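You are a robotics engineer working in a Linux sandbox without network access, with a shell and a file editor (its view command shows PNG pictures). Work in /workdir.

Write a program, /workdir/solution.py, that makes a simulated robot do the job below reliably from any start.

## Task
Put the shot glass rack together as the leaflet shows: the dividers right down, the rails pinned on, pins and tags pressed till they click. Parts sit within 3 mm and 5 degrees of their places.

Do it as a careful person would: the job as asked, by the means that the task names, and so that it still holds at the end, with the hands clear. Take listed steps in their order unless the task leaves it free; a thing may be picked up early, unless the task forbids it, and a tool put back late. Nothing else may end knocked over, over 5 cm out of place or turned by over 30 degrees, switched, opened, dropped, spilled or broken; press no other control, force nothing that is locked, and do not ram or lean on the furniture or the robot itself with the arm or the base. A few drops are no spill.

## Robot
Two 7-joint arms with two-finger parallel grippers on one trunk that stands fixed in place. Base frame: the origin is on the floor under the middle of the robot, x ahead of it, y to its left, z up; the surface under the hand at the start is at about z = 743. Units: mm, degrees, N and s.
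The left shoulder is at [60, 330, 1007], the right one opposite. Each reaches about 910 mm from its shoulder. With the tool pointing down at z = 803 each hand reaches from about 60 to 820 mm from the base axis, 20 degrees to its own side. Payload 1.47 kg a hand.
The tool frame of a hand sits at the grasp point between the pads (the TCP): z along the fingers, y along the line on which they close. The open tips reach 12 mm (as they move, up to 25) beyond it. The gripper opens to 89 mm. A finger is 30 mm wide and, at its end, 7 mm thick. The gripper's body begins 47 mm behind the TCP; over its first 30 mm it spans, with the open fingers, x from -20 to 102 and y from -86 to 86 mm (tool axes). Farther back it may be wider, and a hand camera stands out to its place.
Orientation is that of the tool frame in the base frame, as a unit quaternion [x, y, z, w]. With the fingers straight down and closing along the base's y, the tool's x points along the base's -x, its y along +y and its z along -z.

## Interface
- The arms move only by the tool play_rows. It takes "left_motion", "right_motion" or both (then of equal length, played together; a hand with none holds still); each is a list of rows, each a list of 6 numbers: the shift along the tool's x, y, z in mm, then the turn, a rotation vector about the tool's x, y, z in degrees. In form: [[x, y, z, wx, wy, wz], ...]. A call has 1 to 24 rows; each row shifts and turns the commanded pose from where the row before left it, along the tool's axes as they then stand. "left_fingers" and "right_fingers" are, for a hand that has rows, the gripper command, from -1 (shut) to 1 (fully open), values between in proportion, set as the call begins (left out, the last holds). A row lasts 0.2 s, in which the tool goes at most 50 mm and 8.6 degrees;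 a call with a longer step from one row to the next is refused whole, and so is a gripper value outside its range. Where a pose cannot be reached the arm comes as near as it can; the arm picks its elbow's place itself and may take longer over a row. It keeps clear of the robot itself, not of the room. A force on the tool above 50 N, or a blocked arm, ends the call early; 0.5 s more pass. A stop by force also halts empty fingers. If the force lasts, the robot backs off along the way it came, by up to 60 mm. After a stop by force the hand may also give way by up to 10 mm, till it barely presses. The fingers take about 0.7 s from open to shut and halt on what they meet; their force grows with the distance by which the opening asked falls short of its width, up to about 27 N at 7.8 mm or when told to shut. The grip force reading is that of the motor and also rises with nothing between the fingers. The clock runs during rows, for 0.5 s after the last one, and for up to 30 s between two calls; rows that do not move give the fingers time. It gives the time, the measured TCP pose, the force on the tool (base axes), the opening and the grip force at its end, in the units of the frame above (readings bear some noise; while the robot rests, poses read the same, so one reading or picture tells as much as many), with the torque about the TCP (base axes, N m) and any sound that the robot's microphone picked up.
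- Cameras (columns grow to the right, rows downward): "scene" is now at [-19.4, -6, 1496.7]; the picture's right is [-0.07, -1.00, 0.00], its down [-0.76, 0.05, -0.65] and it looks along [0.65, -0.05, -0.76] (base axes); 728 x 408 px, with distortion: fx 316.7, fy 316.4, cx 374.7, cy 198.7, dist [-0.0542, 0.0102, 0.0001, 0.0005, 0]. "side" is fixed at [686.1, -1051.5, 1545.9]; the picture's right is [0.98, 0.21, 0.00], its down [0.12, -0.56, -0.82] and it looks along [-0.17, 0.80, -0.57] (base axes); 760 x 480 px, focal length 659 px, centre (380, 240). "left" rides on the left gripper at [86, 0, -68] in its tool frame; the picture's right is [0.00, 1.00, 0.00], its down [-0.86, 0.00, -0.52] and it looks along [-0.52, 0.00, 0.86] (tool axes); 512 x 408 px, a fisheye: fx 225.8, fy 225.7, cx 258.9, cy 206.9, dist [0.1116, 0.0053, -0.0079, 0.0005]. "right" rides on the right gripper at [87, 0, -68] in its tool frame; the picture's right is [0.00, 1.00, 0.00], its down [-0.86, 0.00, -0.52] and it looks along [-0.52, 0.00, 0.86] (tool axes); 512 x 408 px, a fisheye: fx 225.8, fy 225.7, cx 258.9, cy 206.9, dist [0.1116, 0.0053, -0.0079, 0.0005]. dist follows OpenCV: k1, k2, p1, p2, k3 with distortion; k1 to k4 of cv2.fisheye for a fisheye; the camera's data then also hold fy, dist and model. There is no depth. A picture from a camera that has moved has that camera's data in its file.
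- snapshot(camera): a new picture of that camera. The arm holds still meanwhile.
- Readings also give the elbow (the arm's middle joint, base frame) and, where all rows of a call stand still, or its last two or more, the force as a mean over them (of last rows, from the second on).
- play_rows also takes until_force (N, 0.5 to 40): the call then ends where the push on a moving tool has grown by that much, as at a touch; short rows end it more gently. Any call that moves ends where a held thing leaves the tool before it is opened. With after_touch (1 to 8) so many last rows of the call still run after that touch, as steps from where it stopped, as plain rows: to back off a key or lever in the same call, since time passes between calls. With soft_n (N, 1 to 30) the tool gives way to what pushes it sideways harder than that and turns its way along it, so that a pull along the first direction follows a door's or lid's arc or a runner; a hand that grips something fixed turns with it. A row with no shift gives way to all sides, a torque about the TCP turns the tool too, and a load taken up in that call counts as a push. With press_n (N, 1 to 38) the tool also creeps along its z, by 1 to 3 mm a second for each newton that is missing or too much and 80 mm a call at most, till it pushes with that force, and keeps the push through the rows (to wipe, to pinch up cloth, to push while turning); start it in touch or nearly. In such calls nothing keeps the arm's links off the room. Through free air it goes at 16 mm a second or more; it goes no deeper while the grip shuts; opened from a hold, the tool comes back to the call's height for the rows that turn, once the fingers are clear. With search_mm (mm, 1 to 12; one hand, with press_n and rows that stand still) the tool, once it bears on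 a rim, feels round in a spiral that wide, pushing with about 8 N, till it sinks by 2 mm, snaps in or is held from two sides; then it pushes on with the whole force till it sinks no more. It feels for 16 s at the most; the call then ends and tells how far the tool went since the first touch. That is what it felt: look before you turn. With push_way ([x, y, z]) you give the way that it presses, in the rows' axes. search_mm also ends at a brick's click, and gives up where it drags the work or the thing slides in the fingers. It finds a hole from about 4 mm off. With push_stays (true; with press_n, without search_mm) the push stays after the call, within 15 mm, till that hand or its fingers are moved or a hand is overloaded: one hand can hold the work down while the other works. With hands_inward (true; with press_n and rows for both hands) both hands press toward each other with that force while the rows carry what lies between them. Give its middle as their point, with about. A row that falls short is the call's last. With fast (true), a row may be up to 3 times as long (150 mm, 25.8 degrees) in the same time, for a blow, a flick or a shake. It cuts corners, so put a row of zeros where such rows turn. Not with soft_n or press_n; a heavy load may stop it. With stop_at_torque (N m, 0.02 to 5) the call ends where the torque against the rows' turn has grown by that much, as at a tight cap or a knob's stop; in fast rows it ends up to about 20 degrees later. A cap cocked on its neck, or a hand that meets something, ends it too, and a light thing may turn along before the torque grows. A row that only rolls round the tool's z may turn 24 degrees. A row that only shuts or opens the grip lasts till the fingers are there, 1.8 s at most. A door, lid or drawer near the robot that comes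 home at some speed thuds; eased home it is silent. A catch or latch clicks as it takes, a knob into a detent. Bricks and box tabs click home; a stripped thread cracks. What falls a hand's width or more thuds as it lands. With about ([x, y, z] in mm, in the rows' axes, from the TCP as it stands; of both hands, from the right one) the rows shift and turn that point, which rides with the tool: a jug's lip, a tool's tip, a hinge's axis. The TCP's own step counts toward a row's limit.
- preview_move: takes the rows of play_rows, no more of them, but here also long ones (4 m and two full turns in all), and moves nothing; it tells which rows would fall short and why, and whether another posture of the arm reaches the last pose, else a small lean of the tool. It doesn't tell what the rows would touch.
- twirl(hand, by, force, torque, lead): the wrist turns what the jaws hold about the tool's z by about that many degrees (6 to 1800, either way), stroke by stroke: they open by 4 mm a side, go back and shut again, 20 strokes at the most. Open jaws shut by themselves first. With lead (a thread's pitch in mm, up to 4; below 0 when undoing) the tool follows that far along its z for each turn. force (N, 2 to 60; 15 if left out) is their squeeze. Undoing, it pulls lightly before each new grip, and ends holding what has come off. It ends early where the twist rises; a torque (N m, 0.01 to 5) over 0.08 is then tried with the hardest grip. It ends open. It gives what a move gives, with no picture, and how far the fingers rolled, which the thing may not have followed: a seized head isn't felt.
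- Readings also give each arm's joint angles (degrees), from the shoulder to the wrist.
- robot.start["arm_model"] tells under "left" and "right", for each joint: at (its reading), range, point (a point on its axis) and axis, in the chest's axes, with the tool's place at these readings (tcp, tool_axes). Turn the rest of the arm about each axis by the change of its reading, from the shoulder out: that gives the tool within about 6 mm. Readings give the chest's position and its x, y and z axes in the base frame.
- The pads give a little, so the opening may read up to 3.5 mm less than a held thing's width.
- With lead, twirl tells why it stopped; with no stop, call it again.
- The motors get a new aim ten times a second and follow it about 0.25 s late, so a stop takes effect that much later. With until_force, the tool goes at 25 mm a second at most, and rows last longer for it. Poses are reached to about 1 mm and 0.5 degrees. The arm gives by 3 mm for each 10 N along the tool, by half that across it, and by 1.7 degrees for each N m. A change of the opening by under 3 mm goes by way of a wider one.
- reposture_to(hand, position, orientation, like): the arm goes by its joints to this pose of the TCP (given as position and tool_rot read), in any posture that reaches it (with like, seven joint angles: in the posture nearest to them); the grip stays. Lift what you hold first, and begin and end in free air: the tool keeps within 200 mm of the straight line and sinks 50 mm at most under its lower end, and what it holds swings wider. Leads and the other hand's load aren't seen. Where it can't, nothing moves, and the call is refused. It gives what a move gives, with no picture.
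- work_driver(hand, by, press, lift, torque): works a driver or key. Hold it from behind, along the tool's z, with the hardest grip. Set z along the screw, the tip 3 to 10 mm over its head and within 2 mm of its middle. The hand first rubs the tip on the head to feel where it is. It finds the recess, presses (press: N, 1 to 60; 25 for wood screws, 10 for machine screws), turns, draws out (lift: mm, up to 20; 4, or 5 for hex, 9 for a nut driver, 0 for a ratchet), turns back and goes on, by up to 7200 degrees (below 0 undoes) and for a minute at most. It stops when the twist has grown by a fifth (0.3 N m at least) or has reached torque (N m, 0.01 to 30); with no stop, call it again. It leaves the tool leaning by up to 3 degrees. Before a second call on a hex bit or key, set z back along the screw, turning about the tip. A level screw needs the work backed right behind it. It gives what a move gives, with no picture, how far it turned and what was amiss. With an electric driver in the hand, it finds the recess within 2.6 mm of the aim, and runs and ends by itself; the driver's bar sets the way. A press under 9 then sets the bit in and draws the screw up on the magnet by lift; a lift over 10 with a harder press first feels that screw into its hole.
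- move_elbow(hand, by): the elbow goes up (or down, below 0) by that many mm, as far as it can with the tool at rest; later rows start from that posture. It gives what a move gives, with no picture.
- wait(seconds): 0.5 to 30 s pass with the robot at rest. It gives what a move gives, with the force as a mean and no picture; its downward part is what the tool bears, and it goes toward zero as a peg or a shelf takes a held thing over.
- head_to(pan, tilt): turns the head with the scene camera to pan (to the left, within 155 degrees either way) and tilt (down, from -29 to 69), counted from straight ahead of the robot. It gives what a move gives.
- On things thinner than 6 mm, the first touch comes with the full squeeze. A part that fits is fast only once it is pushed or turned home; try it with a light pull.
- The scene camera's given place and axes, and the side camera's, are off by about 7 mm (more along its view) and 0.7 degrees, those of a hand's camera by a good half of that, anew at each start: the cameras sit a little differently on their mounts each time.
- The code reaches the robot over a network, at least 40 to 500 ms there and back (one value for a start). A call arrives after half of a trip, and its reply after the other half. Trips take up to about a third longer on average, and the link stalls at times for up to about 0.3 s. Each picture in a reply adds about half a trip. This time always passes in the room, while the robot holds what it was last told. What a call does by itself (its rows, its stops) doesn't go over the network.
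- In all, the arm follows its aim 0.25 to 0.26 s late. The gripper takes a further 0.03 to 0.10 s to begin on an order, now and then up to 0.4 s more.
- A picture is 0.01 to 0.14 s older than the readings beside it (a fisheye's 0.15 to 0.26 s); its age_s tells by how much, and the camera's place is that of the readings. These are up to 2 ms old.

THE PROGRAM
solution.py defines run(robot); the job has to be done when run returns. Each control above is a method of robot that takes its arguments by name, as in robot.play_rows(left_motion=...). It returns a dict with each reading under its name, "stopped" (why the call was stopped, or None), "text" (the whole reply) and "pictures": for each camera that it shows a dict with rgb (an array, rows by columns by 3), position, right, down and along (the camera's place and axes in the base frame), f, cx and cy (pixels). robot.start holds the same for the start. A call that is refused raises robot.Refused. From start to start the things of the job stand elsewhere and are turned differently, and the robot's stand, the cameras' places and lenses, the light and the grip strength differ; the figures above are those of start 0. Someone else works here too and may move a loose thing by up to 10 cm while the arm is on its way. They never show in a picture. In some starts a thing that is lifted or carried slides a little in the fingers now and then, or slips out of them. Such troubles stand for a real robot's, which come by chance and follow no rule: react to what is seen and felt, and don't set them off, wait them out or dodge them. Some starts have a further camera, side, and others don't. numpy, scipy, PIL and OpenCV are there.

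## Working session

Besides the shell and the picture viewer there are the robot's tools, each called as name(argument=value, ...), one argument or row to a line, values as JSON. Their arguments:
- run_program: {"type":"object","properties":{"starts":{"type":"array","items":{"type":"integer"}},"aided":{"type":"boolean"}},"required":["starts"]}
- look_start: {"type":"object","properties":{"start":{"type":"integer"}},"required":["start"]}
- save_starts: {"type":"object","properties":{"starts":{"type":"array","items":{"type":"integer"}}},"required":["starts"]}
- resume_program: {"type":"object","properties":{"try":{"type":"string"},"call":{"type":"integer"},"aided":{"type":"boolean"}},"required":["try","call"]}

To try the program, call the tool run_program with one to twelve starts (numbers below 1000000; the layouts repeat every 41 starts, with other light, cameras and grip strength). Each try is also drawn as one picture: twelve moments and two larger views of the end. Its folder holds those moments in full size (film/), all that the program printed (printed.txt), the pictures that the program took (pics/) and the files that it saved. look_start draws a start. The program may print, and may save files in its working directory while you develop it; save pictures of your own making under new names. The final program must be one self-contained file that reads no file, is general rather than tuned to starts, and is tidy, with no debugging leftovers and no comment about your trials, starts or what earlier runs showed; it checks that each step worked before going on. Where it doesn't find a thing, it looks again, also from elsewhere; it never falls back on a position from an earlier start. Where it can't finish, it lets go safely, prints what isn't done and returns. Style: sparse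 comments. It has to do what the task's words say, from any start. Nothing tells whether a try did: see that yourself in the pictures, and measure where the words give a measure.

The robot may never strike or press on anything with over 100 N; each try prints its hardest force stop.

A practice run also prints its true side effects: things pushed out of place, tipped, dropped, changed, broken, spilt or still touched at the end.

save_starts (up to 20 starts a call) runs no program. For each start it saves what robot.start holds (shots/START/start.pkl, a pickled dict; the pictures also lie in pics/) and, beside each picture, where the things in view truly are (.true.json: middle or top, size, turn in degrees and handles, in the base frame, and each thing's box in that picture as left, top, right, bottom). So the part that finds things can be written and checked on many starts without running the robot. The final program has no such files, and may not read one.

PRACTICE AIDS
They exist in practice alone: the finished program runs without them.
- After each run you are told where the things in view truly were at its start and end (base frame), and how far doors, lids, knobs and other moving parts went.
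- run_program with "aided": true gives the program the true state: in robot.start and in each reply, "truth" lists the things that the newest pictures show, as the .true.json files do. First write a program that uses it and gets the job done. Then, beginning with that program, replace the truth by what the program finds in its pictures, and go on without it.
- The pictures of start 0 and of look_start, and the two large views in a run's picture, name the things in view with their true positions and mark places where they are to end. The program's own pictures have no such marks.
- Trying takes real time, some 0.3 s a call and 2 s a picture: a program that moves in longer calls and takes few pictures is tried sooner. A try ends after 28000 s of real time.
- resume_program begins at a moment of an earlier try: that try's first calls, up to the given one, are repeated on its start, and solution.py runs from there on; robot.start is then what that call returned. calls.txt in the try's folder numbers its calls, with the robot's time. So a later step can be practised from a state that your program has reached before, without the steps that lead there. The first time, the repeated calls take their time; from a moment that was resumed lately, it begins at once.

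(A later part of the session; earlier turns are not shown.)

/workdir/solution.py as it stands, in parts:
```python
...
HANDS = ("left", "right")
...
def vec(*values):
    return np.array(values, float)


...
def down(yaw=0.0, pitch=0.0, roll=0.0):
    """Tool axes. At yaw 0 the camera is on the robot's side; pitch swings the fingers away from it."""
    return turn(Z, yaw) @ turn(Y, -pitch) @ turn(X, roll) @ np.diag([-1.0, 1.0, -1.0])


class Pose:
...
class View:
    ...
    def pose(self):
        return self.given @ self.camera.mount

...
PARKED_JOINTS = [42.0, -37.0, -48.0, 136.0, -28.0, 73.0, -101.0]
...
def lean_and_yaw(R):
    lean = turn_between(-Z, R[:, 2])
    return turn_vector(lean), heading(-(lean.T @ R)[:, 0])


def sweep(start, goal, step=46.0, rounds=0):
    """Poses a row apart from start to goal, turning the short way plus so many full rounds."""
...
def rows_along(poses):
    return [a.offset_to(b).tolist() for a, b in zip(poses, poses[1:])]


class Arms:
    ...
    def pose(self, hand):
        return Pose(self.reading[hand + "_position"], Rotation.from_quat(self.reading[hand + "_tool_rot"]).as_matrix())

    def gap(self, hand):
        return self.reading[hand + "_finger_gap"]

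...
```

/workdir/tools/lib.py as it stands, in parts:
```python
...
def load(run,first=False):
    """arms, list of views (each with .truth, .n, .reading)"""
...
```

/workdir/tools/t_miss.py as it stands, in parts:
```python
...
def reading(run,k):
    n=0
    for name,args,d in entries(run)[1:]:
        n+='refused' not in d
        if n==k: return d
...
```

run_program(
  starts=[100,101,102,103,104,105,106,107,108,109,110,111],
)

```text
start 100: the program ran to its end; ended at 1212 s after 666 calls; force stops 0; side effects: none; picture: runs/019_start100/film.png
truly, at the start (base frame, mm): shot glass rack middle [691.0, 130.0, 773.0], turned 100.0 degrees; long divider middle [669.0, 295.0, 770.0], turned 0.0 degrees; long divider middle [669.0, 331.0, 770.0], turned 0.0 degrees; short divider middle [669.0, 367.0, 770.0], turned 0.0 degrees; short divider middle [669.0, 403.0, 770.0], turned 0.0 degrees; short divider middle [669.0, 439.0, 770.0], turned 0.0 degrees; top rail middle [654.0, -39.0, 749.0], turned -2.0 degrees; top rail middle [665.0, -82.0, 749.0], turned -1.0 degrees; push pin middle [511.0, -199.0, 749.0], turned 160.0 degrees; push pin middle [658.0, -250.0, 749.0], turned 68.0 degrees; push pin middle [659.0, -165.0, 763.0], turned -90.0 degrees; push pin middle [572.0, -139.0, 752.0], turned 110.0 degrees; rack tag middle [837.0, -201.0, 752.0], turned 10.0 degrees; rack tag middle [849.0, -313.0, 752.0], turned -160.0 degrees; drip dish middle [469.0, 715.0, 751.0], turned -90.0 degrees; barrel seal middle [479.0, 800.0, 753.0], turned -90.0 degrees
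truly, at the end (base frame, mm): shot glass rack middle [411.0, -2.0, 770.0], turned 90.0 degrees; long divider middle [441.0, -2.0, 772.0], turned -90.0 degrees; long divider middle [381.0, -1.0, 772.0], turned -90.0 degrees; short divider middle [411.0, -2.0, 772.0], turned 0.0 degrees; short divider middle [411.0, -62.0, 772.0], turned 0.0 degrees; short divider middle [411.0, 59.0, 772.0], turned 0.0 degrees; top rail middle [495.0, -2.0, 806.0], turned 90.0 degrees; top rail middle [327.0, -1.0, 806.0], turned 90.0 degrees; push pin middle [326.0, -116.0, 806.0], turned 31.0 degrees; push pin middle [496.0, 112.0, 806.0], turned 3.0 degrees; push pin middle [494.0, -117.0, 806.0], turned 0.0 degrees; push pin middle [327.0, 113.0, 806.0], turned 172.0 degrees; rack tag middle [412.0, 120.0, 799.0], turned 90.0 degrees; rack tag middle [410.0, -124.0, 799.0], turned -91.0 degrees; wide wash arm middle [554.0, -435.0, 756.0], turned -90.0 degrees; wash jet middle [624.0, -405.0, 750.0], turned -90.0 degrees
Trying again: the long divider did not go in.
Trying again: the long divider did not go in.
Trying again: the grasp missed the pin.
The rack is together.

start 101: the program ran to its end; ended at 1145 s after 654 calls; force stops 0; side effects: none; picture: runs/019_start101/film.png
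truly, at the start (base frame, mm): shot glass rack middle [644.0, 72.0, 773.0], turned -88.0 degrees; long divider middle [649.0, 223.0, 770.0], turned 0.0 degrees; long divider middle [669.0, 281.0, 770.0], turned 0.0 degrees; short divider middle [669.0, 317.0, 770.0], turned 0.0 degrees; short divider middle [669.0, 353.0, 770.0], turned 0.0 degrees; short divider middle [669.0, 389.0, 770.0], turned 0.0 degrees; top rail middle [658.0, -105.0, 749.0], turned 4.0 degrees; top rail middle [669.0, -157.0, 749.0], turned 0.0 degrees; push pin middle [532.0, -295.0, 749.0], turned 14.0 degrees; push pin middle [568.0, -292.0, 749.0], turned -132.0 degrees; push pin middle [673.0, -286.0, 747.0], turned 69.0 degrees; push pin middle [687.0, -245.0, 752.0], turned 68.0 degrees; rack tag middle [804.0, -227.0, 755.0], turned -55.0 degrees; rack tag middle [755.0, -311.0, 755.0], turned 170.0 degrees; wide wash arm middle [554.0, -485.0, 756.0], turned -90.0 degrees; wash jet middle [624.0, -455.0, 750.0], turned -90.0 degrees
truly, at the end (base frame, mm): shot glass rack middle [413.0, -1.0, 770.0], turned -90.0 degrees; long divider middle [444.0, -1.0, 772.0], turned -90.0 degrees; long divider middle [383.0, -1.0, 772.0], turned -90.0 degrees; short divider middle [413.0, -61.0, 772.0], turned 0.0 degrees; short divider middle [413.0, -1.0, 772.0], turned 0.0 degrees; short divider middle [414.0, 59.0, 772.0], turned 0.0 degrees; top rail middle [329.0, 0.0, 806.0], turned 90.0 degrees; top rail middle [498.0, -2.0, 806.0], turned 90.0 degrees; push pin middle [497.0, -116.0, 806.0], turned 180.0 degrees; push pin middle [498.0, 113.0, 806.0], turned -34.0 degrees; push pin middle [328.0, -115.0, 806.0], turned -57.0 degrees; push pin middle [329.0, 114.0, 806.0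], turned -10.0 degrees; rack tag middle [414.0, 121.0, 799.0], turned -90.0 degrees; rack tag middle [413.0, -123.0, 799.0], turned -91.0 degrees; wide wash arm middle [554.0, -485.0, 756.0], turned -90.0 degrees; wash jet middle [624.0, -455.0, 750.0], turned -90.0 degrees
Trying again: the pin slipped from the left hand.
Trying again: the pin did not go in.
The rack is together.

start 102: the program ran to its end; ended at 1532 s after 862 calls; force stops 0; side effects: none; picture: runs/019_start102/film.png
truly, at the start (base frame, mm): shot glass rack middle [629.0, 63.0, 773.0], turned -98.0 degrees; long divider middle [628.0, 245.0, 770.0], turned 0.0 degrees; long divider middle [619.0, 281.0, 770.0], turned 0.0 degrees; short divider middle [619.0, 317.0, 770.0], turned 0.0 degrees; short divider middle [619.0, 353.0, 770.0], turned 0.0 degrees; short divider middle [619.0, 389.0, 770.0], turned 0.0 degrees; top rail middle [632.0, -112.0, 749.0], turned 0.0 degrees; top rail middle [619.0, -157.0, 749.0], turned 0.0 degrees; push pin middle [437.0, -73.0, 747.0], turned -134.0 degrees; push pin middle [580.0, -234.0, 763.0], turned 5.0 degrees; push pin middle [627.0, -278.0, 749.0], turned 16.0 degrees; push pin middle [705.0, -318.0, 752.0], turned 95.0 degrees; rack tag middle [772.0, -177.0, 755.0], turned 95.0 degrees; rack tag middle [679.0, -238.0, 755.0], turned 119.0 degrees; wash jet middle [574.0, -400.0, 750.0], turned -90.0 degrees; wide wash arm middle [504.0, -485.0, 756.0], turned -90.0 degrees
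truly, at the end (base frame, mm): shot glass rack middle [364.0, 0.0, 770.0], turned -89.0 degrees; long divider middle [394.0, 0.0, 772.0], turned -89.0 degrees; long divider middle [334.0, 0.0, 772.0], turned -89.0 degrees; short divider middle [365.0, -60.0, 772.0], turned 1.0 degrees; short divider middle [364.0, 0.0, 772.0], turned 1.0 degrees; short divider middle [363.0, 60.0, 772.0], turned 1.0 degrees; top rail middle [448.0, 2.0, 806.0], turned 91.0 degrees; top rail middle [279.0, -1.0, 806.0], turned 91.0 degrees; push pin middle [447.0, 116.0, 806.0], turned 104.0 degrees; push pin middle [450.0, -113.0, 806.0], turned 96.0 degrees; push pin middle [278.0, 114.0, 806.0], turned -29.0 degrees; push pin middle [281.0, -115.0, 806.0], turned 13.0 degrees; rack tag middle [366.0, -122.0, 799.0], turned 91.0 degrees; rack tag middle [363.0, 122.0, 799.0], turned 91.0 degrees; wide wash arm middle [504.0, -485.0, 756.0], turned -90.0 degrees; wash jet middle [574.0, -455.0, 750.0], turned -90.0 degrees
Trying again: the grasp missed the rail.
Trying again: the right hand was stopped on its way: stopped in row 24 (right hand): the arm was blocked (arm near the robot's body); the commanded pose is now the measured one.
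Trying again: the rail is not in its place.
Trying again: the rail is not in its place.
Trying again: the rail is not in its place.
Trying again: the rail is not in its place.
Trying again: the rail is not in its place.
The rack is together.

start 103: the program ran to its end; ended at 1261 s after 662 calls; force stops 0; side effects: none; picture: runs/019_start103/film.png
truly, at the start (base frame, mm): shot glass rack middle [646.0, 74.0, 773.0], turned -84.0 degrees; long divider middle [669.0, 245.0, 770.0], turned 0.0 degrees; long divider middle [669.0, 281.0, 770.0], turned 0.0 degrees; short divider middle [669.0, 317.0, 770.0], turned 0.0 degrees; short divider middle [669.0, 353.0, 770.0], turned 0.0 degrees; short divider middle [669.0, 389.0, 770.0], turned 0.0 degrees; top rail middle [673.0, -108.0, 749.0], turned 7.0 degrees; top rail middle [669.0, -157.0, 749.0], turned 0.0 degrees; push pin middle [579.0, -259.0, 752.0], turned 81.0 degrees; push pin middle [614.0, -320.0, 752.0], turned -66.0 degrees; push pin middle [693.0, -298.0, 749.0], turned -111.0 degrees; push pin middle [729.0, -196.0, 763.0], turned -80.0 degrees; rack tag middle [870.0, -212.0, 752.0], turned -149.0 degrees; rack tag middle [801.0, -223.0, 755.0], turned -47.0 degrees; drip dish middle [469.0, 665.0, 751.0], turned -90.0 degrees; barrel seal middle [479.0, 750.0, 753.0], turned -90.0 degrees
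truly, at the end (base frame, mm): shot glass rack middle [412.0, 2.0, 770.0], turned -90.0 degrees; long divider middle [442.0, 2.0, 772.0], turned -90.0 degrees; long divider middle [382.0, 2.0, 772.0], turned -90.0 degrees; short divider middle [412.0, -58.0, 772.0], turned 0.0 degrees; short divider middle [412.0, 2.0, 772.0], turned 0.0 degrees; short divider middle [412.0, 62.0, 772.0], turned 0.0 degrees; top rail middle [328.0, 3.0, 806.0], turned 90.0 degrees; top rail middle [497.0, 2.0, 806.0], turned 90.0 degrees; push pin middle [328.0, -112.0, 805.0], turned 11.0 degrees; push pin middle [497.0, 117.0, 806.0], turned 177.0 degrees; push pin middle [328.0, 117.0, 806.0], turned -6.0 degrees; push pin middle [497.0, -112.0, 806.0], turned -52.0 degrees; rack tag middle [412.0, 124.0, 799.0], turned 90.0 degrees; rack tag middle [412.0, -120.0, 799.0], turned 90.0 degrees; wide wash arm middle [554.0, -485.0, 756.0], turned -90.0 degrees; wash jet middle [624.0, -455.0, 750.0], turned -90.0 degrees
Trying again: the pin did not go in.
Trying again: the pin did not go in.
The rack is together.

start 104: the program ran to its end; ended at 1221 s after 678 calls; force stops 0; side effects: none; picture: runs/019_start104/film.png
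truly, at the start (base frame, mm): shot glass rack middle [617.0, 65.0, 773.0], turned -7.0 degrees; long divider middle [619.0, 195.0, 770.0], turned 0.0 degrees; long divider middle [619.0, 231.0, 770.0], turned 0.0 degrees; short divider middle [619.0, 267.0, 770.0], turned 0.0 degrees; short divider middle [619.0, 303.0, 770.0], turned 0.0 degrees; short divider middle [619.0, 339.0, 770.0], turned 0.0 degrees; top rail middle [611.0, -119.0, 749.0], turned 164.0 degrees; top rail middle [617.0, -214.0, 749.0], turned -1.0 degrees; push pin middle [530.0, -346.0, 747.0], turned 118.0 degrees; push pin middle [559.0, -265.0, 763.0], turned -90.0 degrees; push pin middle [604.0, -300.0, 752.0], turned 14.0 degrees; push pin middle [685.0, -289.0, 752.0], turned -90.0 degrees; rack tag middle [792.0, -207.0, 745.0], turned 29.0 degrees; rack tag middle [797.0, -329.0, 752.0], turned -32.0 degrees; wash jet middle [574.0, -450.0, 750.0], turned -90.0 degrees
truly, at the end (base frame, mm): shot glass rack middle [358.0, 2.0, 770.0], turned -90.0 degrees; long divider middle [388.0, 2.0, 772.0], turned -90.0 degrees; long divider middle [328.0, 2.0, 772.0], turned -90.0 degrees; short divider middle [358.0, 62.0, 772.0], turned 0.0 degrees; short divider middle [358.0, 2.0, 772.0], turned 0.0 degrees; short divider middle [359.0, -58.0, 772.0], turned 0.0 degrees; top rail middle [443.0, 2.0, 806.0], turned -90.0 degrees; top rail middle [274.0, 2.0, 806.0], turned 90.0 degrees; push pin middle [443.0, 117.0, 806.0], turned -56.0 degrees; push pin middle [443.0, -112.0, 806.0], turned 0.0 degrees; push pin middle [274.0, -112.0, 806.0], turned -172.0 degrees; push pin middle [274.0, 117.0, 806.0], turned -129.0 degrees; rack tag middle [358.0, 124.0, 799.0], turned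 89.0 degrees; rack tag middle [359.0, -120.0, 799.0], turned 90.0 degrees; wide wash arm middle [504.0, -535.0, 756.0], turned -90.0 degrees; wash jet middle [574.0, -450.0, 750.0], turned -90.0 degrees
The rack is together.

start 105: the program ran to its end; ended at 1362 s after 609 calls; force stops 0; side effects: none; picture: runs/019_start105/film.png
truly, at the start (base frame, mm): shot glass rack middle [589.0, 140.0, 773.0], turned 19.0 degrees; long divider middle [619.0, 295.0, 770.0], turned 0.0 degrees; long divider middle [619.0, 331.0, 770.0], turned 0.0 degrees; short divider middle [619.0, 367.0, 770.0], turned 0.0 degrees; short divider middle [619.0, 403.0, 770.0], turned 0.0 degrees; short divider middle [619.0, 439.0, 770.0], turned 0.0 degrees; top rail middle [624.0, -37.0, 749.0], turned -8.0 degrees; top rail middle [606.0, -89.0, 749.0], turned 0.0 degrees; push pin middle [434.0, -142.0, 747.0], turned -96.0 degrees; push pin middle [536.0, -248.0, 749.0], turned 166.0 degrees; push pin middle [612.0, -247.0, 747.0], turned -169.0 degrees; push pin middle [664.0, -205.0, 752.0], turned 95.0 degrees; rack tag middle [733.0, -215.0, 755.0], turned 137.0 degrees; rack tag middle [768.0, -250.0, 752.0], turned -67.0 degrees; wash jet middle [574.0, -350.0, 750.0], turned -90.0 degrees; wide wash arm middle [504.0, -435.0, 756.0], turned -90.0 degrees
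truly, at the end (base frame, mm): shot glass rack middle [360.0, 49.0, 770.0], turned 90.0 degrees; long divider middle [390.0, 48.0, 772.0], turned -90.0 degrees; long divider middle [330.0, 49.0, 772.0], turned -90.0 degrees; short divider middle [360.0, 49.0, 772.0], turned 0.0 degrees; short divider middle [360.0, -11.0, 772.0], turned 0.0 degrees; short divider middle [361.0, 109.0, 772.0], turned 0.0 degrees; top rail middle [276.0, 50.0, 806.0], turned 90.0 degrees; top rail middle [444.0, 48.0, 806.0], turned 90.0 degrees; push pin middle [277.0, 164.0, 806.0], turned -98.0 degrees; push pin middle [444.0, -66.0, 806.0], turned 169.0 degrees; push pin middle [446.0, 163.0, 806.0], turned -178.0 degrees; push pin middle [275.0, -65.0, 806.0], turned -4.0 degrees; rack tag middle [361.0, 171.0, 799.0], turned 89.0 degrees; rack tag middle [359.0, -73.0, 799.0], turned -91.0 degrees; wide wash arm middle [504.0, -435.0, 756.0], turned -90.0 degrees; wash jet middle [574.0, -405.0, 750.0], turned -90.0 degrees
The rack is together.

start 106: the program ran to its end; ended at 1087 s after 614 calls; force stops 0; side effects: none; picture: runs/019_start106/film.png
truly, at the start (base frame, mm): shot glass rack middle [573.0, 61.0, 773.0], turned 177.0 degrees; long divider middle [618.0, 179.0, 770.0], turned 0.0 degrees; long divider middle [619.0, 231.0, 770.0], turned 0.0 degrees; short divider middle [619.0, 267.0, 770.0], turned 0.0 degrees; short divider middle [619.0, 303.0, 770.0], turned 0.0 degrees; short divider middle [619.0, 339.0, 770.0], turned 0.0 degrees; top rail middle [530.0, -105.0, 749.0], turned 14.0 degrees; top rail middle [607.0, -185.0, 749.0], turned 4.0 degrees; push pin middle [455.0, -324.0, 749.0], turned -37.0 degrees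; push pin middle [491.0, -232.0, 750.0], turned -174.0 degrees; push pin middle [621.0, -325.0, 752.0], turned 130.0 degrees; push pin middle [629.0, -213.0, 750.0], turned 177.0 degrees; rack tag middle [724.0, -255.0, 759.0], turned -90.0 degrees; rack tag middle [679.0, -323.0, 755.0], turned 123.0 degrees; wide wash arm middle [504.0, -535.0, 756.0], turned -90.0 degrees; wash jet middle [574.0, -505.0, 750.0], turned -90.0 degrees
truly, at the end (base frame, mm): shot glass rack middle [362.0, 49.0, 770.0], turned 90.0 degrees; long divider middle [392.0, 49.0, 772.0], turned -90.0 degrees; long divider middle [332.0, 49.0, 772.0], turned -90.0 degrees; short divider middle [362.0, 109.0, 772.0], turned 0.0 degrees; short divider middle [362.0, 49.0, 772.0], turned 0.0 degrees; short divider middle [362.0, -11.0, 772.0], turned 0.0 degrees; top rail middle [446.0, 49.0, 806.0], turned 90.0 degrees; top rail middle [278.0, 48.0, 806.0], turned 90.0 degrees; push pin middle [447.0, -66.0, 806.0], turned 170.0 degrees; push pin middle [278.0, 163.0, 806.0], turned -167.0 degrees; push pin middle [447.0, 163.0, 806.0], turned 8.0 degrees; push pin middle [278.0, -66.0, 806.0], turned 35.0 degrees; rack tag middle [362.0, 171.0, 799.0], turned -90.0 degrees; rack tag middle [362.0, -73.0, 799.0], turned 90.0 degrees; wide wash arm middle [504.0, -535.0, 756.0], turned -90.0 degrees; wash jet middle [574.0, -450.0, 750.0], turned -90.0 degrees
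The rack is together.

start 107: the program ran to its end; ended at 1351 s after 614 calls; force stops 0; side effects: none; picture: runs/019_start107/film.png
truly, at the start (base frame, mm): shot glass rack middle [694.0, 8.0, 773.0], turned 165.0 degrees; long divider middle [708.0, 169.0, 770.0], turned 0.0 degrees; long divider middle [711.0, 231.0, 770.0], turned 0.0 degrees; short divider middle [719.0, 267.0, 770.0], turned 0.0 degrees; short divider middle [719.0, 303.0, 770.0], turned 0.0 degrees; short divider middle [719.0, 339.0, 770.0], turned 0.0 degrees; top rail middle [728.0, -150.0, 749.0], turned 1.0 degrees; top rail middle [731.0, -205.0, 749.0], turned 5.0 degrees; push pin middle [579.0, -312.0, 752.0], turned 155.0 degrees; push pin middle [656.0, -376.0, 752.0], turned -41.0 degrees; push pin middle [713.0, -343.0, 749.0], turned -105.0 degrees; push pin middle [768.0, -326.0, 752.0], turned 117.0 degrees; rack tag middle [802.0, -298.0, 759.0], turned -86.0 degrees; rack tag middle [860.0, -349.0, 752.0], turned -138.0 degrees; drip dish middle [519.0, 615.0, 751.0], turned -90.0 degrees; barrel seal middle [529.0, 700.0, 753.0], turned -90.0 degrees
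truly, at the end (base frame, mm): shot glass rack middle [464.0, -2.0, 770.0], turned 89.0 degrees; long divider middle [494.0, -3.0, 772.0], turned -91.0 degrees; long divider middle [434.0, -2.0, 772.0], turned -91.0 degrees; short divider middle [465.0, 58.0, 772.0], turned -1.0 degrees; short divider middle [464.0, -2.0, 772.0], turned -1.0 degrees; short divider middle [463.0, -63.0, 772.0], turned -1.0 degrees; top rail middle [380.0, -1.0, 806.0], turned 89.0 degrees; top rail middle [548.0, -4.0, 806.0], turned 89.0 degrees; push pin middle [547.0, -118.0, 806.0], turned 174.0 degrees; push pin middle [381.0, 113.0, 806.0], turned -17.0 degrees; push pin middle [378.0, -116.0, 806.0], turned -6.0 degrees; push pin middle [550.0, 111.0, 806.0], turned -11.0 degrees; rack tag middle [462.0, -124.0, 799.0], turned -90.0 degrees; rack tag middle [465.0, 120.0, 799.0], turned -90.0 degrees; drip dish middle [519.0, 615.0, 751.0], turned -90.0 degrees; wide wash arm middle [604.0, -535.0, 756.0], turned -90.0 degrees
Trying again: the pin slipped from the right hand.
Trying again: the pin did not go in.
The rack is together.

start 108: the program ran to its end; ended at 1046 s after 613 calls; force stops 0; side effects: none; picture: runs/019_start108/film.png
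truly, at the start (base frame, mm): shot glass rack middle [613.0, 32.0, 773.0], turned -102.0 degrees; long divider middle [619.0, 195.0, 770.0], turned 0.0 degrees; long divider middle [619.0, 231.0, 770.0], turned 0.0 degrees; short divider middle [619.0, 267.0, 770.0], turned 0.0 degrees; short divider middle [619.0, 303.0, 770.0], turned 0.0 degrees; short divider middle [619.0, 339.0, 770.0], turned 0.0 degrees; top rail middle [631.0, -149.0, 749.0], turned 4.0 degrees; top rail middle [619.0, -207.0, 749.0], turned 0.0 degrees; push pin middle [532.0, -319.0, 752.0], turned 58.0 degrees; push pin middle [575.0, -345.0, 747.0], turned 45.0 degrees; push pin middle [607.0, -300.0, 752.0], turned 139.0 degrees; push pin middle [650.0, -303.0, 752.0], turned -156.0 degrees; rack tag middle [745.0, -241.0, 755.0], turned -64.0 degrees; rack tag middle [744.0, -374.0, 755.0], turned 104.0 degrees; wash jet middle [574.0, -450.0, 750.0], turned -90.0 degrees; wash jet middle [626.0, -450.0, 750.0], turned -90.0 degrees
truly, at the end (base frame, mm): shot glass rack middle [358.0, -3.0, 770.0], turned -90.0 degrees; long divider middle [388.0, -3.0, 772.0], turned -90.0 degrees; long divider middle [328.0, -3.0, 772.0], turned -90.0 degrees; short divider middle [358.0, 57.0, 772.0], turned 0.0 degrees; short divider middle [358.0, -3.0, 772.0], turned 0.0 degrees; short divider middle [359.0, -63.0, 772.0], turned 0.0 degrees; top rail middle [274.0, -3.0, 806.0], turned 90.0 degrees; top rail middle [443.0, -3.0, 806.0], turned 90.0 degrees; push pin middle [443.0, -118.0, 806.0], turned -2.0 degrees; push pin middle [274.0, 111.0, 805.0], turned -13.0 degrees; push pin middle [274.0, -118.0, 806.0], turned 177.0 degrees; push pin middle [443.0, 111.0, 806.0], turned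 -2.0 degrees; rack tag middle [358.0, 119.0, 799.0], turned -90.0 degrees; rack tag middle [358.0, -125.0, 799.0], turned 90.0 degrees; wide wash arm middle [504.0, -535.0, 756.0], turned -90.0 degrees; wash jet middle [574.0, -450.0, 750.0], turned -90.0 degrees
The rack is together.

start 109: the program ran to its end; ended at 1338 s after 718 calls; force stops 0; side effects: none; picture: runs/019_start109/film.png
truly, at the start (base frame, mm): shot glass rack middle [579.0, 11.0, 773.0], turned 83.0 degrees; long divider middle [625.0, 169.0, 770.0], turned -2.0 degrees; long divider middle [619.0, 231.0, 770.0], turned 0.0 degrees; short divider middle [619.0, 267.0, 770.0], turned 0.0 degrees; short divider middle [619.0, 303.0, 770.0], turned 0.0 degrees; short divider middle [619.0, 339.0, 770.0], turned 0.0 degrees; top rail middle [610.0, -163.0, 749.0], turned 1.0 degrees; top rail middle [630.0, -232.0, 749.0], turned 0.0 degrees; push pin middle [448.0, -299.0, 749.0], turned -124.0 degrees; push pin middle [513.0, -324.0, 749.0], turned -3.0 degrees; push pin middle [582.0, -309.0, 752.0], turned -161.0 degrees; push pin middle [655.0, -334.0, 749.0], turned 7.0 degrees; rack tag middle [793.0, -255.0, 752.0], turned 139.0 degrees; rack tag middle [713.0, -330.0, 755.0], turned -33.0 degrees; wash jet middle [574.0, -450.0, 750.0], turned -90.0 degrees; wash jet middle [626.0, -450.0, 750.0], turned -90.0 degrees
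truly, at the end (base frame, mm): shot glass rack middle [366.0, -5.0, 770.0], turned 90.0 degrees; long divider middle [396.0, -5.0, 772.0], turned -90.0 degrees; long divider middle [336.0, -5.0, 772.0], turned -90.0 degrees; short divider middle [366.0, 55.0, 772.0], turned 0.0 degrees; short divider middle [366.0, -65.0, 772.0], turned 0.0 degrees; short divider middle [366.0, -5.0, 772.0], turned 0.0 degrees; top rail middle [450.0, -5.0, 806.0], turned 90.0 degrees; top rail middle [282.0, -5.0, 806.0], turned 90.0 degrees; push pin middle [451.0, -120.0, 806.0], turned -171.0 degrees; push pin middle [451.0, 109.0, 806.0], turned -9.0 degrees; push pin middle [282.0, -120.0, 806.0], turned -165.0 degrees; push pin middle [282.0, 109.0, 806.0], turned -179.0 degrees; rack tag middle [366.0, 117.0, 799.0], turned -90.0 degrees; rack tag middle [366.0, -127.0, 799.0], turned 90.0 degrees; wide wash arm middle [504.0, -535.0, 756.0], turned -90.0 degrees; wash jet middle [574.0, -450.0, 750.0], turned -90.0 degrees
Trying again: the grasp missed the rail.
Trying again: the grasp missed the rail.
Trying again: the grasp missed the rail.
Trying again: the grasp missed the rail.
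The rack is together.

start 110: the program ran to its end; ended at 1027 s after 1088 calls; force stops 0; side effects: gr pin2 is still touched; picture: runs/019_start110/film.png
truly, at the start (base frame, mm): shot glass rack middle [574.0, 14.0, 773.0], turned 179.0 degrees; long divider middle [618.0, 142.0, 770.0], turned -7.0 degrees; long divider middle [619.0, 231.0, 770.0], turned 0.0 degrees; short divider middle [619.0, 267.0, 770.0], turned 0.0 degrees; short divider middle [619.0, 303.0, 770.0], turned 0.0 degrees; short divider middle [619.0, 339.0, 770.0], turned 0.0 degrees; top rail middle [607.0, -151.0, 749.0], turned -2.0 degrees; top rail middle [613.0, -214.0, 749.0], turned 8.0 degrees; push pin middle [534.0, -302.0, 752.0], turned 100.0 degrees; push pin middle [559.0, -265.0, 763.0], turned -90.0 degrees; push pin middle [610.0, -371.0, 752.0], turned -13.0 degrees; push pin middle [711.0, -345.0, 749.0], turned 133.0 degrees; rack tag middle [789.0, -225.0, 752.0], turned 13.0 degrees; rack tag middle [756.0, -284.0, 755.0], turned -112.0 degrees; wash jet middle [574.0, -450.0, 750.0], turned -90.0 degrees; wash jet middle [626.0, -450.0, 750.0], turned -90.0 degrees
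truly, at the end (base frame, mm): shot glass rack middle [362.0, 1.0, 770.0], turned 90.0 degrees; long divider middle [333.0, 1.0, 772.0], turned -90.0 degrees; long divider middle [393.0, 1.0, 772.0], turned -90.0 degrees; short divider middle [362.0, 62.0, 772.0], turned 0.0 degrees; short divider middle [362.0, 1.0, 772.0], turned 0.0 degrees; short divider middle [363.0, -59.0, 772.0], turned 0.0 degrees; top rail middle [447.0, 2.0, 806.0], turned 90.0 degrees; top rail middle [277.0, 2.0, 806.0], turned 90.0 degrees; push pin middle [534.0, -302.0, 752.0], turned 100.0 degrees; push pin middle [448.0, -113.0, 806.0], turned 22.0 degrees; push pin middle [471.0, 277.0, 969.0], turned 18.0 degrees; push pin middle [446.0, 116.0, 806.0], turned -179.0 degrees; rack tag middle [789.0, -225.0, 752.0], turned 13.0 degrees; rack tag middle [756.0, -284.0, 755.0], turned -112.0 degrees; wide wash arm middle [504.0, -535.0, 756.0], turned -90.0 degrees; wash jet middle [574.0, -450.0, 750.0], turned -90.0 degrees
Trying again: the long divider slipped from the left hand.
Trying again: the pin slipped from the right hand.
Trying again: the left hand finds no way to where it is needed.
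Trying again: the left hand finds no way to where it is needed.
Trying again: the left hand finds no way to where it is needed.
Trying again: the left hand finds no way to where it is needed.
Trying again: the left hand finds no way to where it is needed.
Trying again: the left hand finds no way to where it is needed.
Trying again: the left hand finds no way to where it is needed.
Trying again: the left hand finds no way to where it is needed.
Trying again: the left hand finds no way to where it is needed.
Trying again: the left hand finds no way to where it is needed.
Trying again: the left hand finds no way to where it is needed.
Trying again: the left hand finds no way to where it is needed.
Not finished: a step keeps failing. Not done: 2 x pin, 2 x tag.

start 111: the program ran to its end; ended at 1005 s after 568 calls; force stops 0; side effects: none; picture: runs/019_start111/film.png
truly, at the start (base frame, mm): shot glass rack middle [617.0, 2.0, 773.0], turned 14.0 degrees; long divider middle [619.0, 195.0, 770.0], turned 0.0 degrees; long divider middle [607.0, 231.0, 770.0], turned 0.0 degrees; short divider middle [619.0, 267.0, 770.0], turned 0.0 degrees; short divider middle [619.0, 303.0, 770.0], turned 0.0 degrees; short divider middle [619.0, 339.0, 770.0], turned 0.0 degrees; top rail middle [613.0, -156.0, 749.0], turned 5.0 degrees; top rail middle [624.0, -217.0, 749.0], turned 1.0 degrees; push pin middle [446.0, -293.0, 747.0], turned 132.0 degrees; push pin middle [547.0, -301.0, 752.0], turned -177.0 degrees; push pin middle [609.0, -265.0, 763.0], turned -90.0 degrees; push pin middle [628.0, -320.0, 752.0], turned 122.0 degrees; rack tag middle [724.0, -255.0, 759.0], turned -90.0 degrees; rack tag middle [740.0, -320.0, 755.0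], turned -172.0 degrees; wash jet middle [574.0, -450.0, 750.0], turned -90.0 degrees; wash jet middle [626.0, -450.0, 750.0], turned -90.0 degrees
truly, at the end (base frame, mm): shot glass rack middle [360.0, 0.0, 770.0], turned 90.0 degrees; long divider middle [390.0, 0.0, 772.0], turned -90.0 degrees; long divider middle [329.0, 0.0, 772.0], turned -90.0 degrees; short divider middle [359.0, 60.0, 772.0], turned 0.0 degrees; short divider middle [360.0, -60.0, 772.0], turned 0.0 degrees; short divider middle [360.0, 0.0, 772.0], turned 0.0 degrees; top rail middle [444.0, 0.0, 806.0], turned 90.0 degrees; top rail middle [276.0, -1.0, 806.0], turned 90.0 degrees; push pin middle [275.0, 114.0, 805.0], turned -78.0 degrees; push pin middle [444.0, 115.0, 806.0], turned 173.0 degrees; push pin middle [444.0, -114.0, 806.0], turned -1.0 degrees; push pin middle [275.0, -115.0, 806.0], turned -17.0 degrees; rack tag middle [360.0, -122.0, 799.0], turned -90.0 degrees; rack tag middle [359.0, 122.0, 799.0], turned -90.0 degrees; wide wash arm middle [504.0, -535.0, 756.0], turned -90.0 degrees; wash jet middle [574.0, -450.0, 750.0], turned -90.0 degrees
Trying again: the short divider slipped from the left hand.
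The rack is together.
```

```bash
cd /workdir; ls runs/019_start110 runs/019_start110/film; awk '{print $4}' runs/019_start110/calls.txt | uniq -c | tail -70 | tr '\n' ';'; grep -n "reposture\|elbow" runs/019_start110/calls.txt | head -20
```

```text
runs/019_start110:
calls.txt
film
film.png
pics
printed.txt
solution.py

runs/019_start110/film:
00_0s.png
01_38s.png
02_70s.png
03_129s.png
04_176s.png
05_252s.png
06_316s.png
07_445s.png
08_554s.png
09_761s.png
10_894s.png
11_1027s.png
      1 play_rows;      2 snapshot;      8 play_rows;      2 snapshot;      1 preview_move;      1 play_rows;      1 snapshot;      8 play_rows;      1 preview_move;      1 play_rows;      1 preview_move;      1 play_rows;      1 preview_move;      1 play_rows;      1 preview_move;      1 play_rows;      1 preview_move;      1 play_rows;      1 preview_move;      1 play_rows;      2 snapshot;      6 play_rows;      2 snapshot;      1 move_elbow;      1 preview_move;      1 play_rows;      2 preview_move;      2 play_rows;      2 preview_move;      1 play_rows;     28 preview_move;      1 play_rows;     18 preview_move;      1 play_rows;     28 preview_move;      1 play_rows;     42 preview_move;      1 play_rows;     20 preview_move;      1 play_rows;     28 preview_move;      1 play_rows;     42 preview_move;      1 play_rows;     20 preview_move;      1 play_rows;     28 preview_move;      1 play_rows;     42 preview_move;      1 play_rows;     20 preview_move;      1 play_rows;     28 preview_move;      1 play_rows;     42 preview_move;      1 play_rows;     20 preview_move;      1 play_rows;     28 preview_move;      1 play_rows;     42 preview_move;      1 play_rows;     20 preview_move;      1 play_rows;     28 preview_move;      1 play_rows;     42 preview_move;      1 play_rows;     16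 preview_move;      1 play_rows;29:29 43.4 s move_elbow
98:98 194.6 s move_elbow
160:160 307.2 s move_elbow
306:306 557.1 s move_elbow
367:367 666.8 s move_elbow
392:392 716.9 s move_elbow
456:456 825.7 s move_elbow
```

View /workdir/runs/019_start110/film.png

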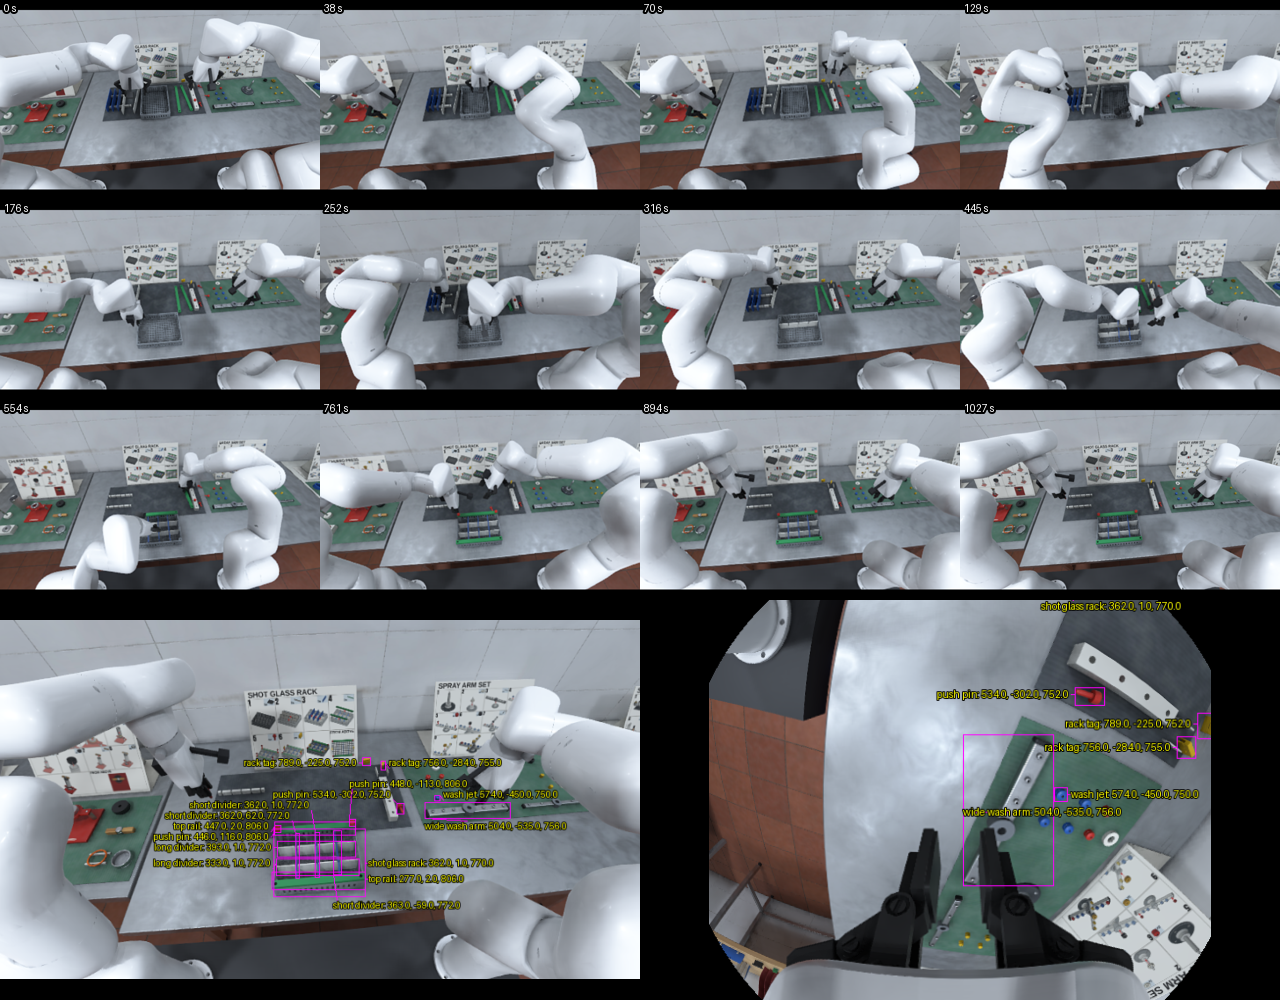

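```bash
cd /workdir; sed -n 484,530p runs/019_start110/calls.txt | tr '\n' ';'; cat src/*.py > /tmp/probe.py; cat >> /tmp/probe.py <<'E'

def run(robot):
    np.set_printoptions(precision=1, suppress=True, linewidth=200)
    A = Arms(robot); A.reading = robot.wait(seconds=0.5)
    def show():
        for h in HANDS: print(h, A.pose(h).p, lean_and_yaw(A.pose(h).R), A.reading[h + '_joint angles'], A.reading[h + '_elbow'], A.gap(h))
    show()
    hand = 'left'
    goal = Pose(vec(400, 430, 980), down(70))
    for rounds in (0, 1, -1):
        poses = sweep(A.pose(hand), goal, rounds=rounds)
        kept = poses[::-1][::-(-len(poses) // 23)][::-1]
        try: print(rounds, robot.preview_move(left_motion=rows_along([A.pose(hand)] + kept))['text'][:500])
        except robot.Refused as e: print('refused', e)
    for kw in (dict(like=PARKED_JOINTS), {}):
        try:
            r = robot.reposture_to(hand=hand, position=goal.p.tolist(), orientation=Rotation.from_matrix(goal.R).as_quat().tolist(), **kw); A.reading = r; show(); break
        except robot.Refused as e: print('refused', kw, e)
E
cp /tmp/probe.py solution.py
```

```text
484 844.8 s preview_move;485 845.0 s preview_move;486 845.4 s preview_move;487 845.8 s preview_move;488 846.2 s preview_move;489 846.5 s preview_move;490 846.9 s preview_move;491 847.1 s preview_move;492 847.4 s preview_move;493 847.6 s preview_move;494 848.8 s play_rows;495 849.3 s preview_move;496 849.5 s preview_move;497 849.8 s preview_move;498 850.0 s preview_move;499 850.2 s preview_move;500 850.5 s preview_move;501 851.0 s preview_move;502 851.3 s preview_move;503 851.9 s preview_move;504 852.2 s preview_move;505 852.4 s preview_move;506 852.7 s preview_move;507 853.0 s preview_move;508 853.3 s preview_move;509 853.5 s preview_move;510 853.8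 s preview_move;511 854.0 s preview_move;512 854.2 s preview_move;513 855.5 s play_rows;514 855.9 s preview_move;515 856.1 s preview_move;516 856.4 s preview_move;517 856.6 s preview_move;518 856.9 s preview_move;519 857.1 s preview_move;520 857.4 s preview_move;521 857.6 s preview_move;522 858.0 s preview_move;523 858.4 s preview_move;524 858.8 s preview_move;525 859.1 s preview_move;526 859.3 s preview_move;527 859.6 s preview_move;528 859.8 s preview_move;529 860.1 s preview_move;530 860.3 s preview_move;
```

resume_program(
  try="019_start110",
  call=540,
)

```text
start 110: the program ran to its end; ended at 864 s after 5 calls; force stops 0; side effects: none; picture: runs/020_start110/film.png
truly, at the start (base frame, mm): shot glass rack middle [574.0, 14.0, 773.0], turned 179.0 degrees; long divider middle [618.0, 142.0, 770.0], turned -7.0 degrees; long divider middle [619.0, 231.0, 770.0], turned 0.0 degrees; short divider middle [619.0, 267.0, 770.0], turned 0.0 degrees; short divider middle [619.0, 303.0, 770.0], turned 0.0 degrees; short divider middle [619.0, 339.0, 770.0], turned 0.0 degrees; top rail middle [607.0, -151.0, 749.0], turned -2.0 degrees; top rail middle [613.0, -214.0, 749.0], turned 8.0 degrees; push pin middle [534.0, -302.0, 752.0], turned 100.0 degrees; push pin middle [559.0, -265.0, 763.0], turned -90.0 degrees; push pin middle [610.0, -371.0, 752.0], turned -13.0 degrees; push pin middle [711.0, -345.0, 749.0], turned 133.0 degrees; rack tag middle [789.0, -225.0, 752.0], turned 13.0 degrees; rack tag middle [756.0, -284.0, 755.0], turned -112.0 degrees; wash jet middle [574.0, -450.0, 750.0], turned -90.0 degrees; wash jet middle [626.0, -450.0, 750.0], turned -90.0 degrees
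truly, at the end (base frame, mm): shot glass rack middle [363.0, 1.0, 770.0], turned 91.0 degrees; long divider middle [615.0, 112.0, 744.0], turned -7.0 degrees; long divider middle [393.0, 2.0, 772.0], turned -89.0 degrees; short divider middle [362.0, 62.0, 772.0], turned 1.0 degrees; short divider middle [363.0, 2.0, 772.0], turned 1.0 degrees; short divider middle [363.0, -58.0, 772.0], turned 1.0 degrees; top rail middle [448.0, 2.0, 806.0], turned 90.0 degrees; top rail middle [279.0, 0.0, 806.0], turned 91.0 degrees; push pin middle [534.0, -302.0, 752.0], turned 100.0 degrees; push pin middle [448.0, -112.0, 806.0], turned 24.0 degrees; push pin middle [610.0, -371.0, 752.0], turned -13.0 degrees; push pin middle [711.0, -345.0, 749.0], turned 133.0 degrees; rack tag middle [789.0, -225.0, 752.0], turned 13.0 degrees; rack tag middle [756.0, -284.0, 755.0], turned -112.0 degrees; wash jet middle [574.0, -450.0, 750.0], turned -90.0 degrees; wide wash arm middle [504.0, -535.0, 756.0], turned -90.0 degrees
left [465.  300.2 999.6] (array([-6. , -4.2,  0. ]), np.float64(95.03553403543688)) [173.8, -12.3, -172.4, 95.8, -175.4, -67.8, 94.8] [175.4, 333.8, 1282.3] 0.0
right [ 471.5 -428.   937.9] (array([  6. , -13.5,   0. ]), np.float64(-54.887345296136665)) [41.5, 47.2, -92.6, 113.5, -115.9, -77.0, -16.5] [255.0, -227.9, 1206.8] 21.8
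0 left hand would fall short: row 2, 3, 4 (row 2: joint 3, 5 at its end (1 is at the shoulder); short by 23.0 mm and 5.0 degrees; another posture of the arm reaches the last pose)
1 left hand would fall short: row 6, 7, 8, 9, 10, 11, 12, 13, 14, 15, 16, 17, 18, 19, 20 (row 6: joint 3, 5, 7 at its end (1 is at the shoulder); short by 4.0 mm and 14.0 degrees; another posture of the arm reaches the last pose)
-1 left hand would fall short: row 9, 10, 11, 12, 13, 14, 15, 16, 17, 18, 19, 20, 21, 22, 23 (row 9: joint 3, 5 at its end (1 is at the shoulder); short by 5.0 mm and 14.0 degrees; another posture of the arm reaches the last pose)
left [399.6 430.4 979.9] (array([-0.1, -0.1,  0. ]), np.float64(70.30307928837715)) [40.4, -36.2, -47.6, 135.9, -27.1, 72.3, -102.0] [-24.9, 451.7, 1266.1] 0.0
right [ 471.5 -428.1  937.9] (array([  6. , -13.5,   0. ]), np.float64(-54.887345296136665)) [41.5, 47.2, -92.6, 113.5, -115.9, -77.0, -16.5] [255.0, -227.9, 1206.8] 21.8
```

```bash
cd /workdir; cat src/*.py > /tmp/probe.py; cat >> /tmp/probe.py <<'E'

def run(robot):
    np.set_printoptions(precision=1, suppress=True, linewidth=200)
    A = Arms(robot); A.reading = robot.wait(seconds=0.5)
    def show():
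        for h in HANDS: print(h, A.pose(h).p, lean_and_yaw(A.pose(h).R), A.reading[h + '_joint angles'], A.reading[h + '_elbow'], A.gap(h))
    show()
    hand = 'left'
    goal = Pose(vec(400, 430, 980), down(70))
    for goal, kw in ((goal, dict(like=PARKED_JOINTS)), (A.pose(hand), dict(like=PARKED_JOINTS)), (Pose(vec(400, 430, 1100), down(70)), dict(like=PARKED_JOINTS)), (goal, {})):
        try:
            r = robot.reposture_to(hand=hand, position=goal.p.tolist(), orientation=Rotation.from_matrix(goal.R).as_quat().tolist(), **kw); A.reading = r; show(); break
        except robot.Refused as e: print('refused', goal.p, kw, e)
E
cp /tmp/probe.py solution.py; ls runs/019_start110/pics | grep json | tail -8 | tr '\n' ' '; python - <<'E'
import json,glob
for f in sorted(glob.glob('/workdir/runs/019_start110/pics/*.json'))[-6:]:
    d=json.load(open(f)); print(f[-14:],d.get('position'),d.get('along'))
E
sed -n '456,470p;1080,1090p' runs/019_start110/calls.txt | tr '\n' ';'
```

```text
457_right.json 466_left.json 467_right.json 471_right.json 493_left.json 494_right.json 501_left.json 502_right.json 467_right.json [495.7, -149.9, 992.4] [-0.1517, 0.8799, -0.4503]
471_right.json [582.7, -72.3, 891.5] [-0.4929, -0.1657, -0.8541]
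/493_left.json [539.6, 178.1, 990.8] [-0.085, -0.9964, 0.0017]
494_right.json [428.7, 52.0, 991.0] [0.9563, -0.2924, -0.005]
/501_left.json [564.6, 128.5, 991.9] [-0.096, -0.9953, -0.0066]
502_right.json [352.6, 32.8, 991.5] [0.9563, -0.2922, -0.0018]
456 825.7 s move_elbow;457 826.5 s preview_move;458 830.1 s play_rows;459 830.6 s preview_move;460 830.9 s preview_move;461 836.5 s play_rows;462 837.4 s play_rows;463 837.6 s preview_move;464 837.8 s preview_move;465 839.0 s play_rows;466 839.6 s preview_move;467 839.8 s preview_move;468 840.2 s preview_move;469 840.4 s preview_move;470 840.7 s preview_move;
```

resume_program(
  try="019_start110",
  call=700,
)

```text
start 110: the program ran to its end; ended at 915 s after 2 calls; force stops 0; side effects: none; picture: runs/021_start110/film.png
truly, at the start (base frame, mm): shot glass rack middle [574.0, 14.0, 773.0], turned 179.0 degrees; long divider middle [618.0, 142.0, 770.0], turned -7.0 degrees; long divider middle [619.0, 231.0, 770.0], turned 0.0 degrees; short divider middle [619.0, 267.0, 770.0], turned 0.0 degrees; short divider middle [619.0, 303.0, 770.0], turned 0.0 degrees; short divider middle [619.0, 339.0, 770.0], turned 0.0 degrees; top rail middle [607.0, -151.0, 749.0], turned -2.0 degrees; top rail middle [613.0, -214.0, 749.0], turned 8.0 degrees; push pin middle [534.0, -302.0, 752.0], turned 100.0 degrees; push pin middle [559.0, -265.0, 763.0], turned -90.0 degrees; push pin middle [610.0, -371.0, 752.0], turned -13.0 degrees; push pin middle [711.0, -345.0, 749.0], turned 133.0 degrees; rack tag middle [789.0, -225.0, 752.0], turned 13.0 degrees; rack tag middle [756.0, -284.0, 755.0], turned -112.0 degrees; wash jet middle [574.0, -450.0, 750.0], turned -90.0 degrees; wash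 jet middle [626.0, -450.0, 750.0], turned -90.0 degrees
truly, at the end (base frame, mm): shot glass rack middle [363.0, 1.0, 770.0], turned 91.0 degrees; long divider middle [615.0, 112.0, 744.0], turned -7.0 degrees; long divider middle [393.0, 2.0, 772.0], turned -89.0 degrees; short divider middle [362.0, 62.0, 772.0], turned 1.0 degrees; short divider middle [363.0, 2.0, 772.0], turned 1.0 degrees; short divider middle [363.0, -58.0, 772.0], turned 1.0 degrees; top rail middle [448.0, 2.0, 806.0], turned 90.0 degrees; top rail middle [279.0, 0.0, 806.0], turned 91.0 degrees; push pin middle [534.0, -302.0, 752.0], turned 100.0 degrees; push pin middle [448.0, -112.0, 806.0], turned 24.0 degrees; push pin middle [610.0, -371.0, 752.0], turned -13.0 degrees; push pin middle [711.0, -345.0, 749.0], turned 133.0 degrees; rack tag middle [789.0, -225.0, 752.0], turned 13.0 degrees; rack tag middle [756.0, -284.0, 755.0], turned -112.0 degrees; wash jet middle [574.0, -450.0, 750.0], turned -90.0 degrees; wide wash arm middle [504.0, -535.0, 756.0], turned -90.0 degrees
left [465.  300.2 998.6] (array([-6. , -4.2,  0. ]), np.float64(95.03553403543688)) [173.8, -12.3, -172.3, 96.0, -175.4, -67.6, 94.8] [176.4, 333.8, 1282.3] 0.0
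right [ 471.5 -428.1  937.9] (array([  6. , -13.5,   0. ]), np.float64(-54.887345296136665)) [41.5, 47.2, -92.6, 113.5, -115.9, -77.0, -16.5] [255.0, -227.9, 1206.8] 21.8
left [399.3 430.  980. ] (array([ 0.2, -0.1,  0. ]), np.float64(69.89019752314374)) [40.2, -36.1, -47.2, 136.0, -27.2, 72.3, -102.1] [-24.9, 450.7, 1267.1] 0.0
right [ 471.5 -428.   937.9] (array([  6. , -13.5,   0. ]), np.float64(-54.887345296136665)) [41.5, 47.2, -92.6, 113.5, -115.9, -77.0, -16.5] [255.0, -227.9, 1206.8] 21.8
```

```bash
cd /workdir; cp tools/final_v1.py solution.py; grep -h "REFUSED" runs/01*/debug.txt | sed 's/[0-9.-]\+/N/g' | cut -c1-220 | sort | uniq -c | sort -rn | head; grep -c reposture runs/01*/calls.txt | grep -v ":0"; tail -5 runs/019_start110/calls.txt; for r in 100 101 102 103 104 105 106 107 108 109 110 111; do echo $r $(wc -l < runs/019_start$r/calls.txt) $(grep snapshot runs/019_start$r/calls.txt | tail -1 | cut -d' ' -f1) $(ls runs/019_start$r/pics | sort -n | tail -1); done
```

```text
      1    N REFUSED reposture_to it found no way there; nothing moved
runs/010_start0/calls.txt:1
runs/011_start5/calls.txt:2
runs/012_start1/calls.txt:1
runs/012_start25/calls.txt:1
runs/012_start35/calls.txt:1
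runs/013_start1/calls.txt:1
runs/013_start32/calls.txt:1
runs/014_start12/calls.txt:1
runs/014_start5/calls.txt:4
runs/015_start23/calls.txt:1
runs/015_start46/calls.txt:1
runs/016_start23/calls.txt:1
runs/016_start36/calls.txt:1
runs/016_start39/calls.txt:1
1063 1024.5 s preview_move
1064 1024.7 s preview_move
1065 1024.9 s preview_move
1066 1025.1 s preview_move
1067 1026.4 s play_rows
100 666 662 715_right.png
101 654 649 703_right.png
102 862 856 913_right.png
103 662 660 714_left.png
104 678 676 729_left.png
105 609 607 662_left.png
106 614 612 664_left.png
107 614 609 666_right.png
108 613 608 659_right.png
109 718 713 767_right.png
110 1067 455 502_right.png
111 568 566 615_left.png
```

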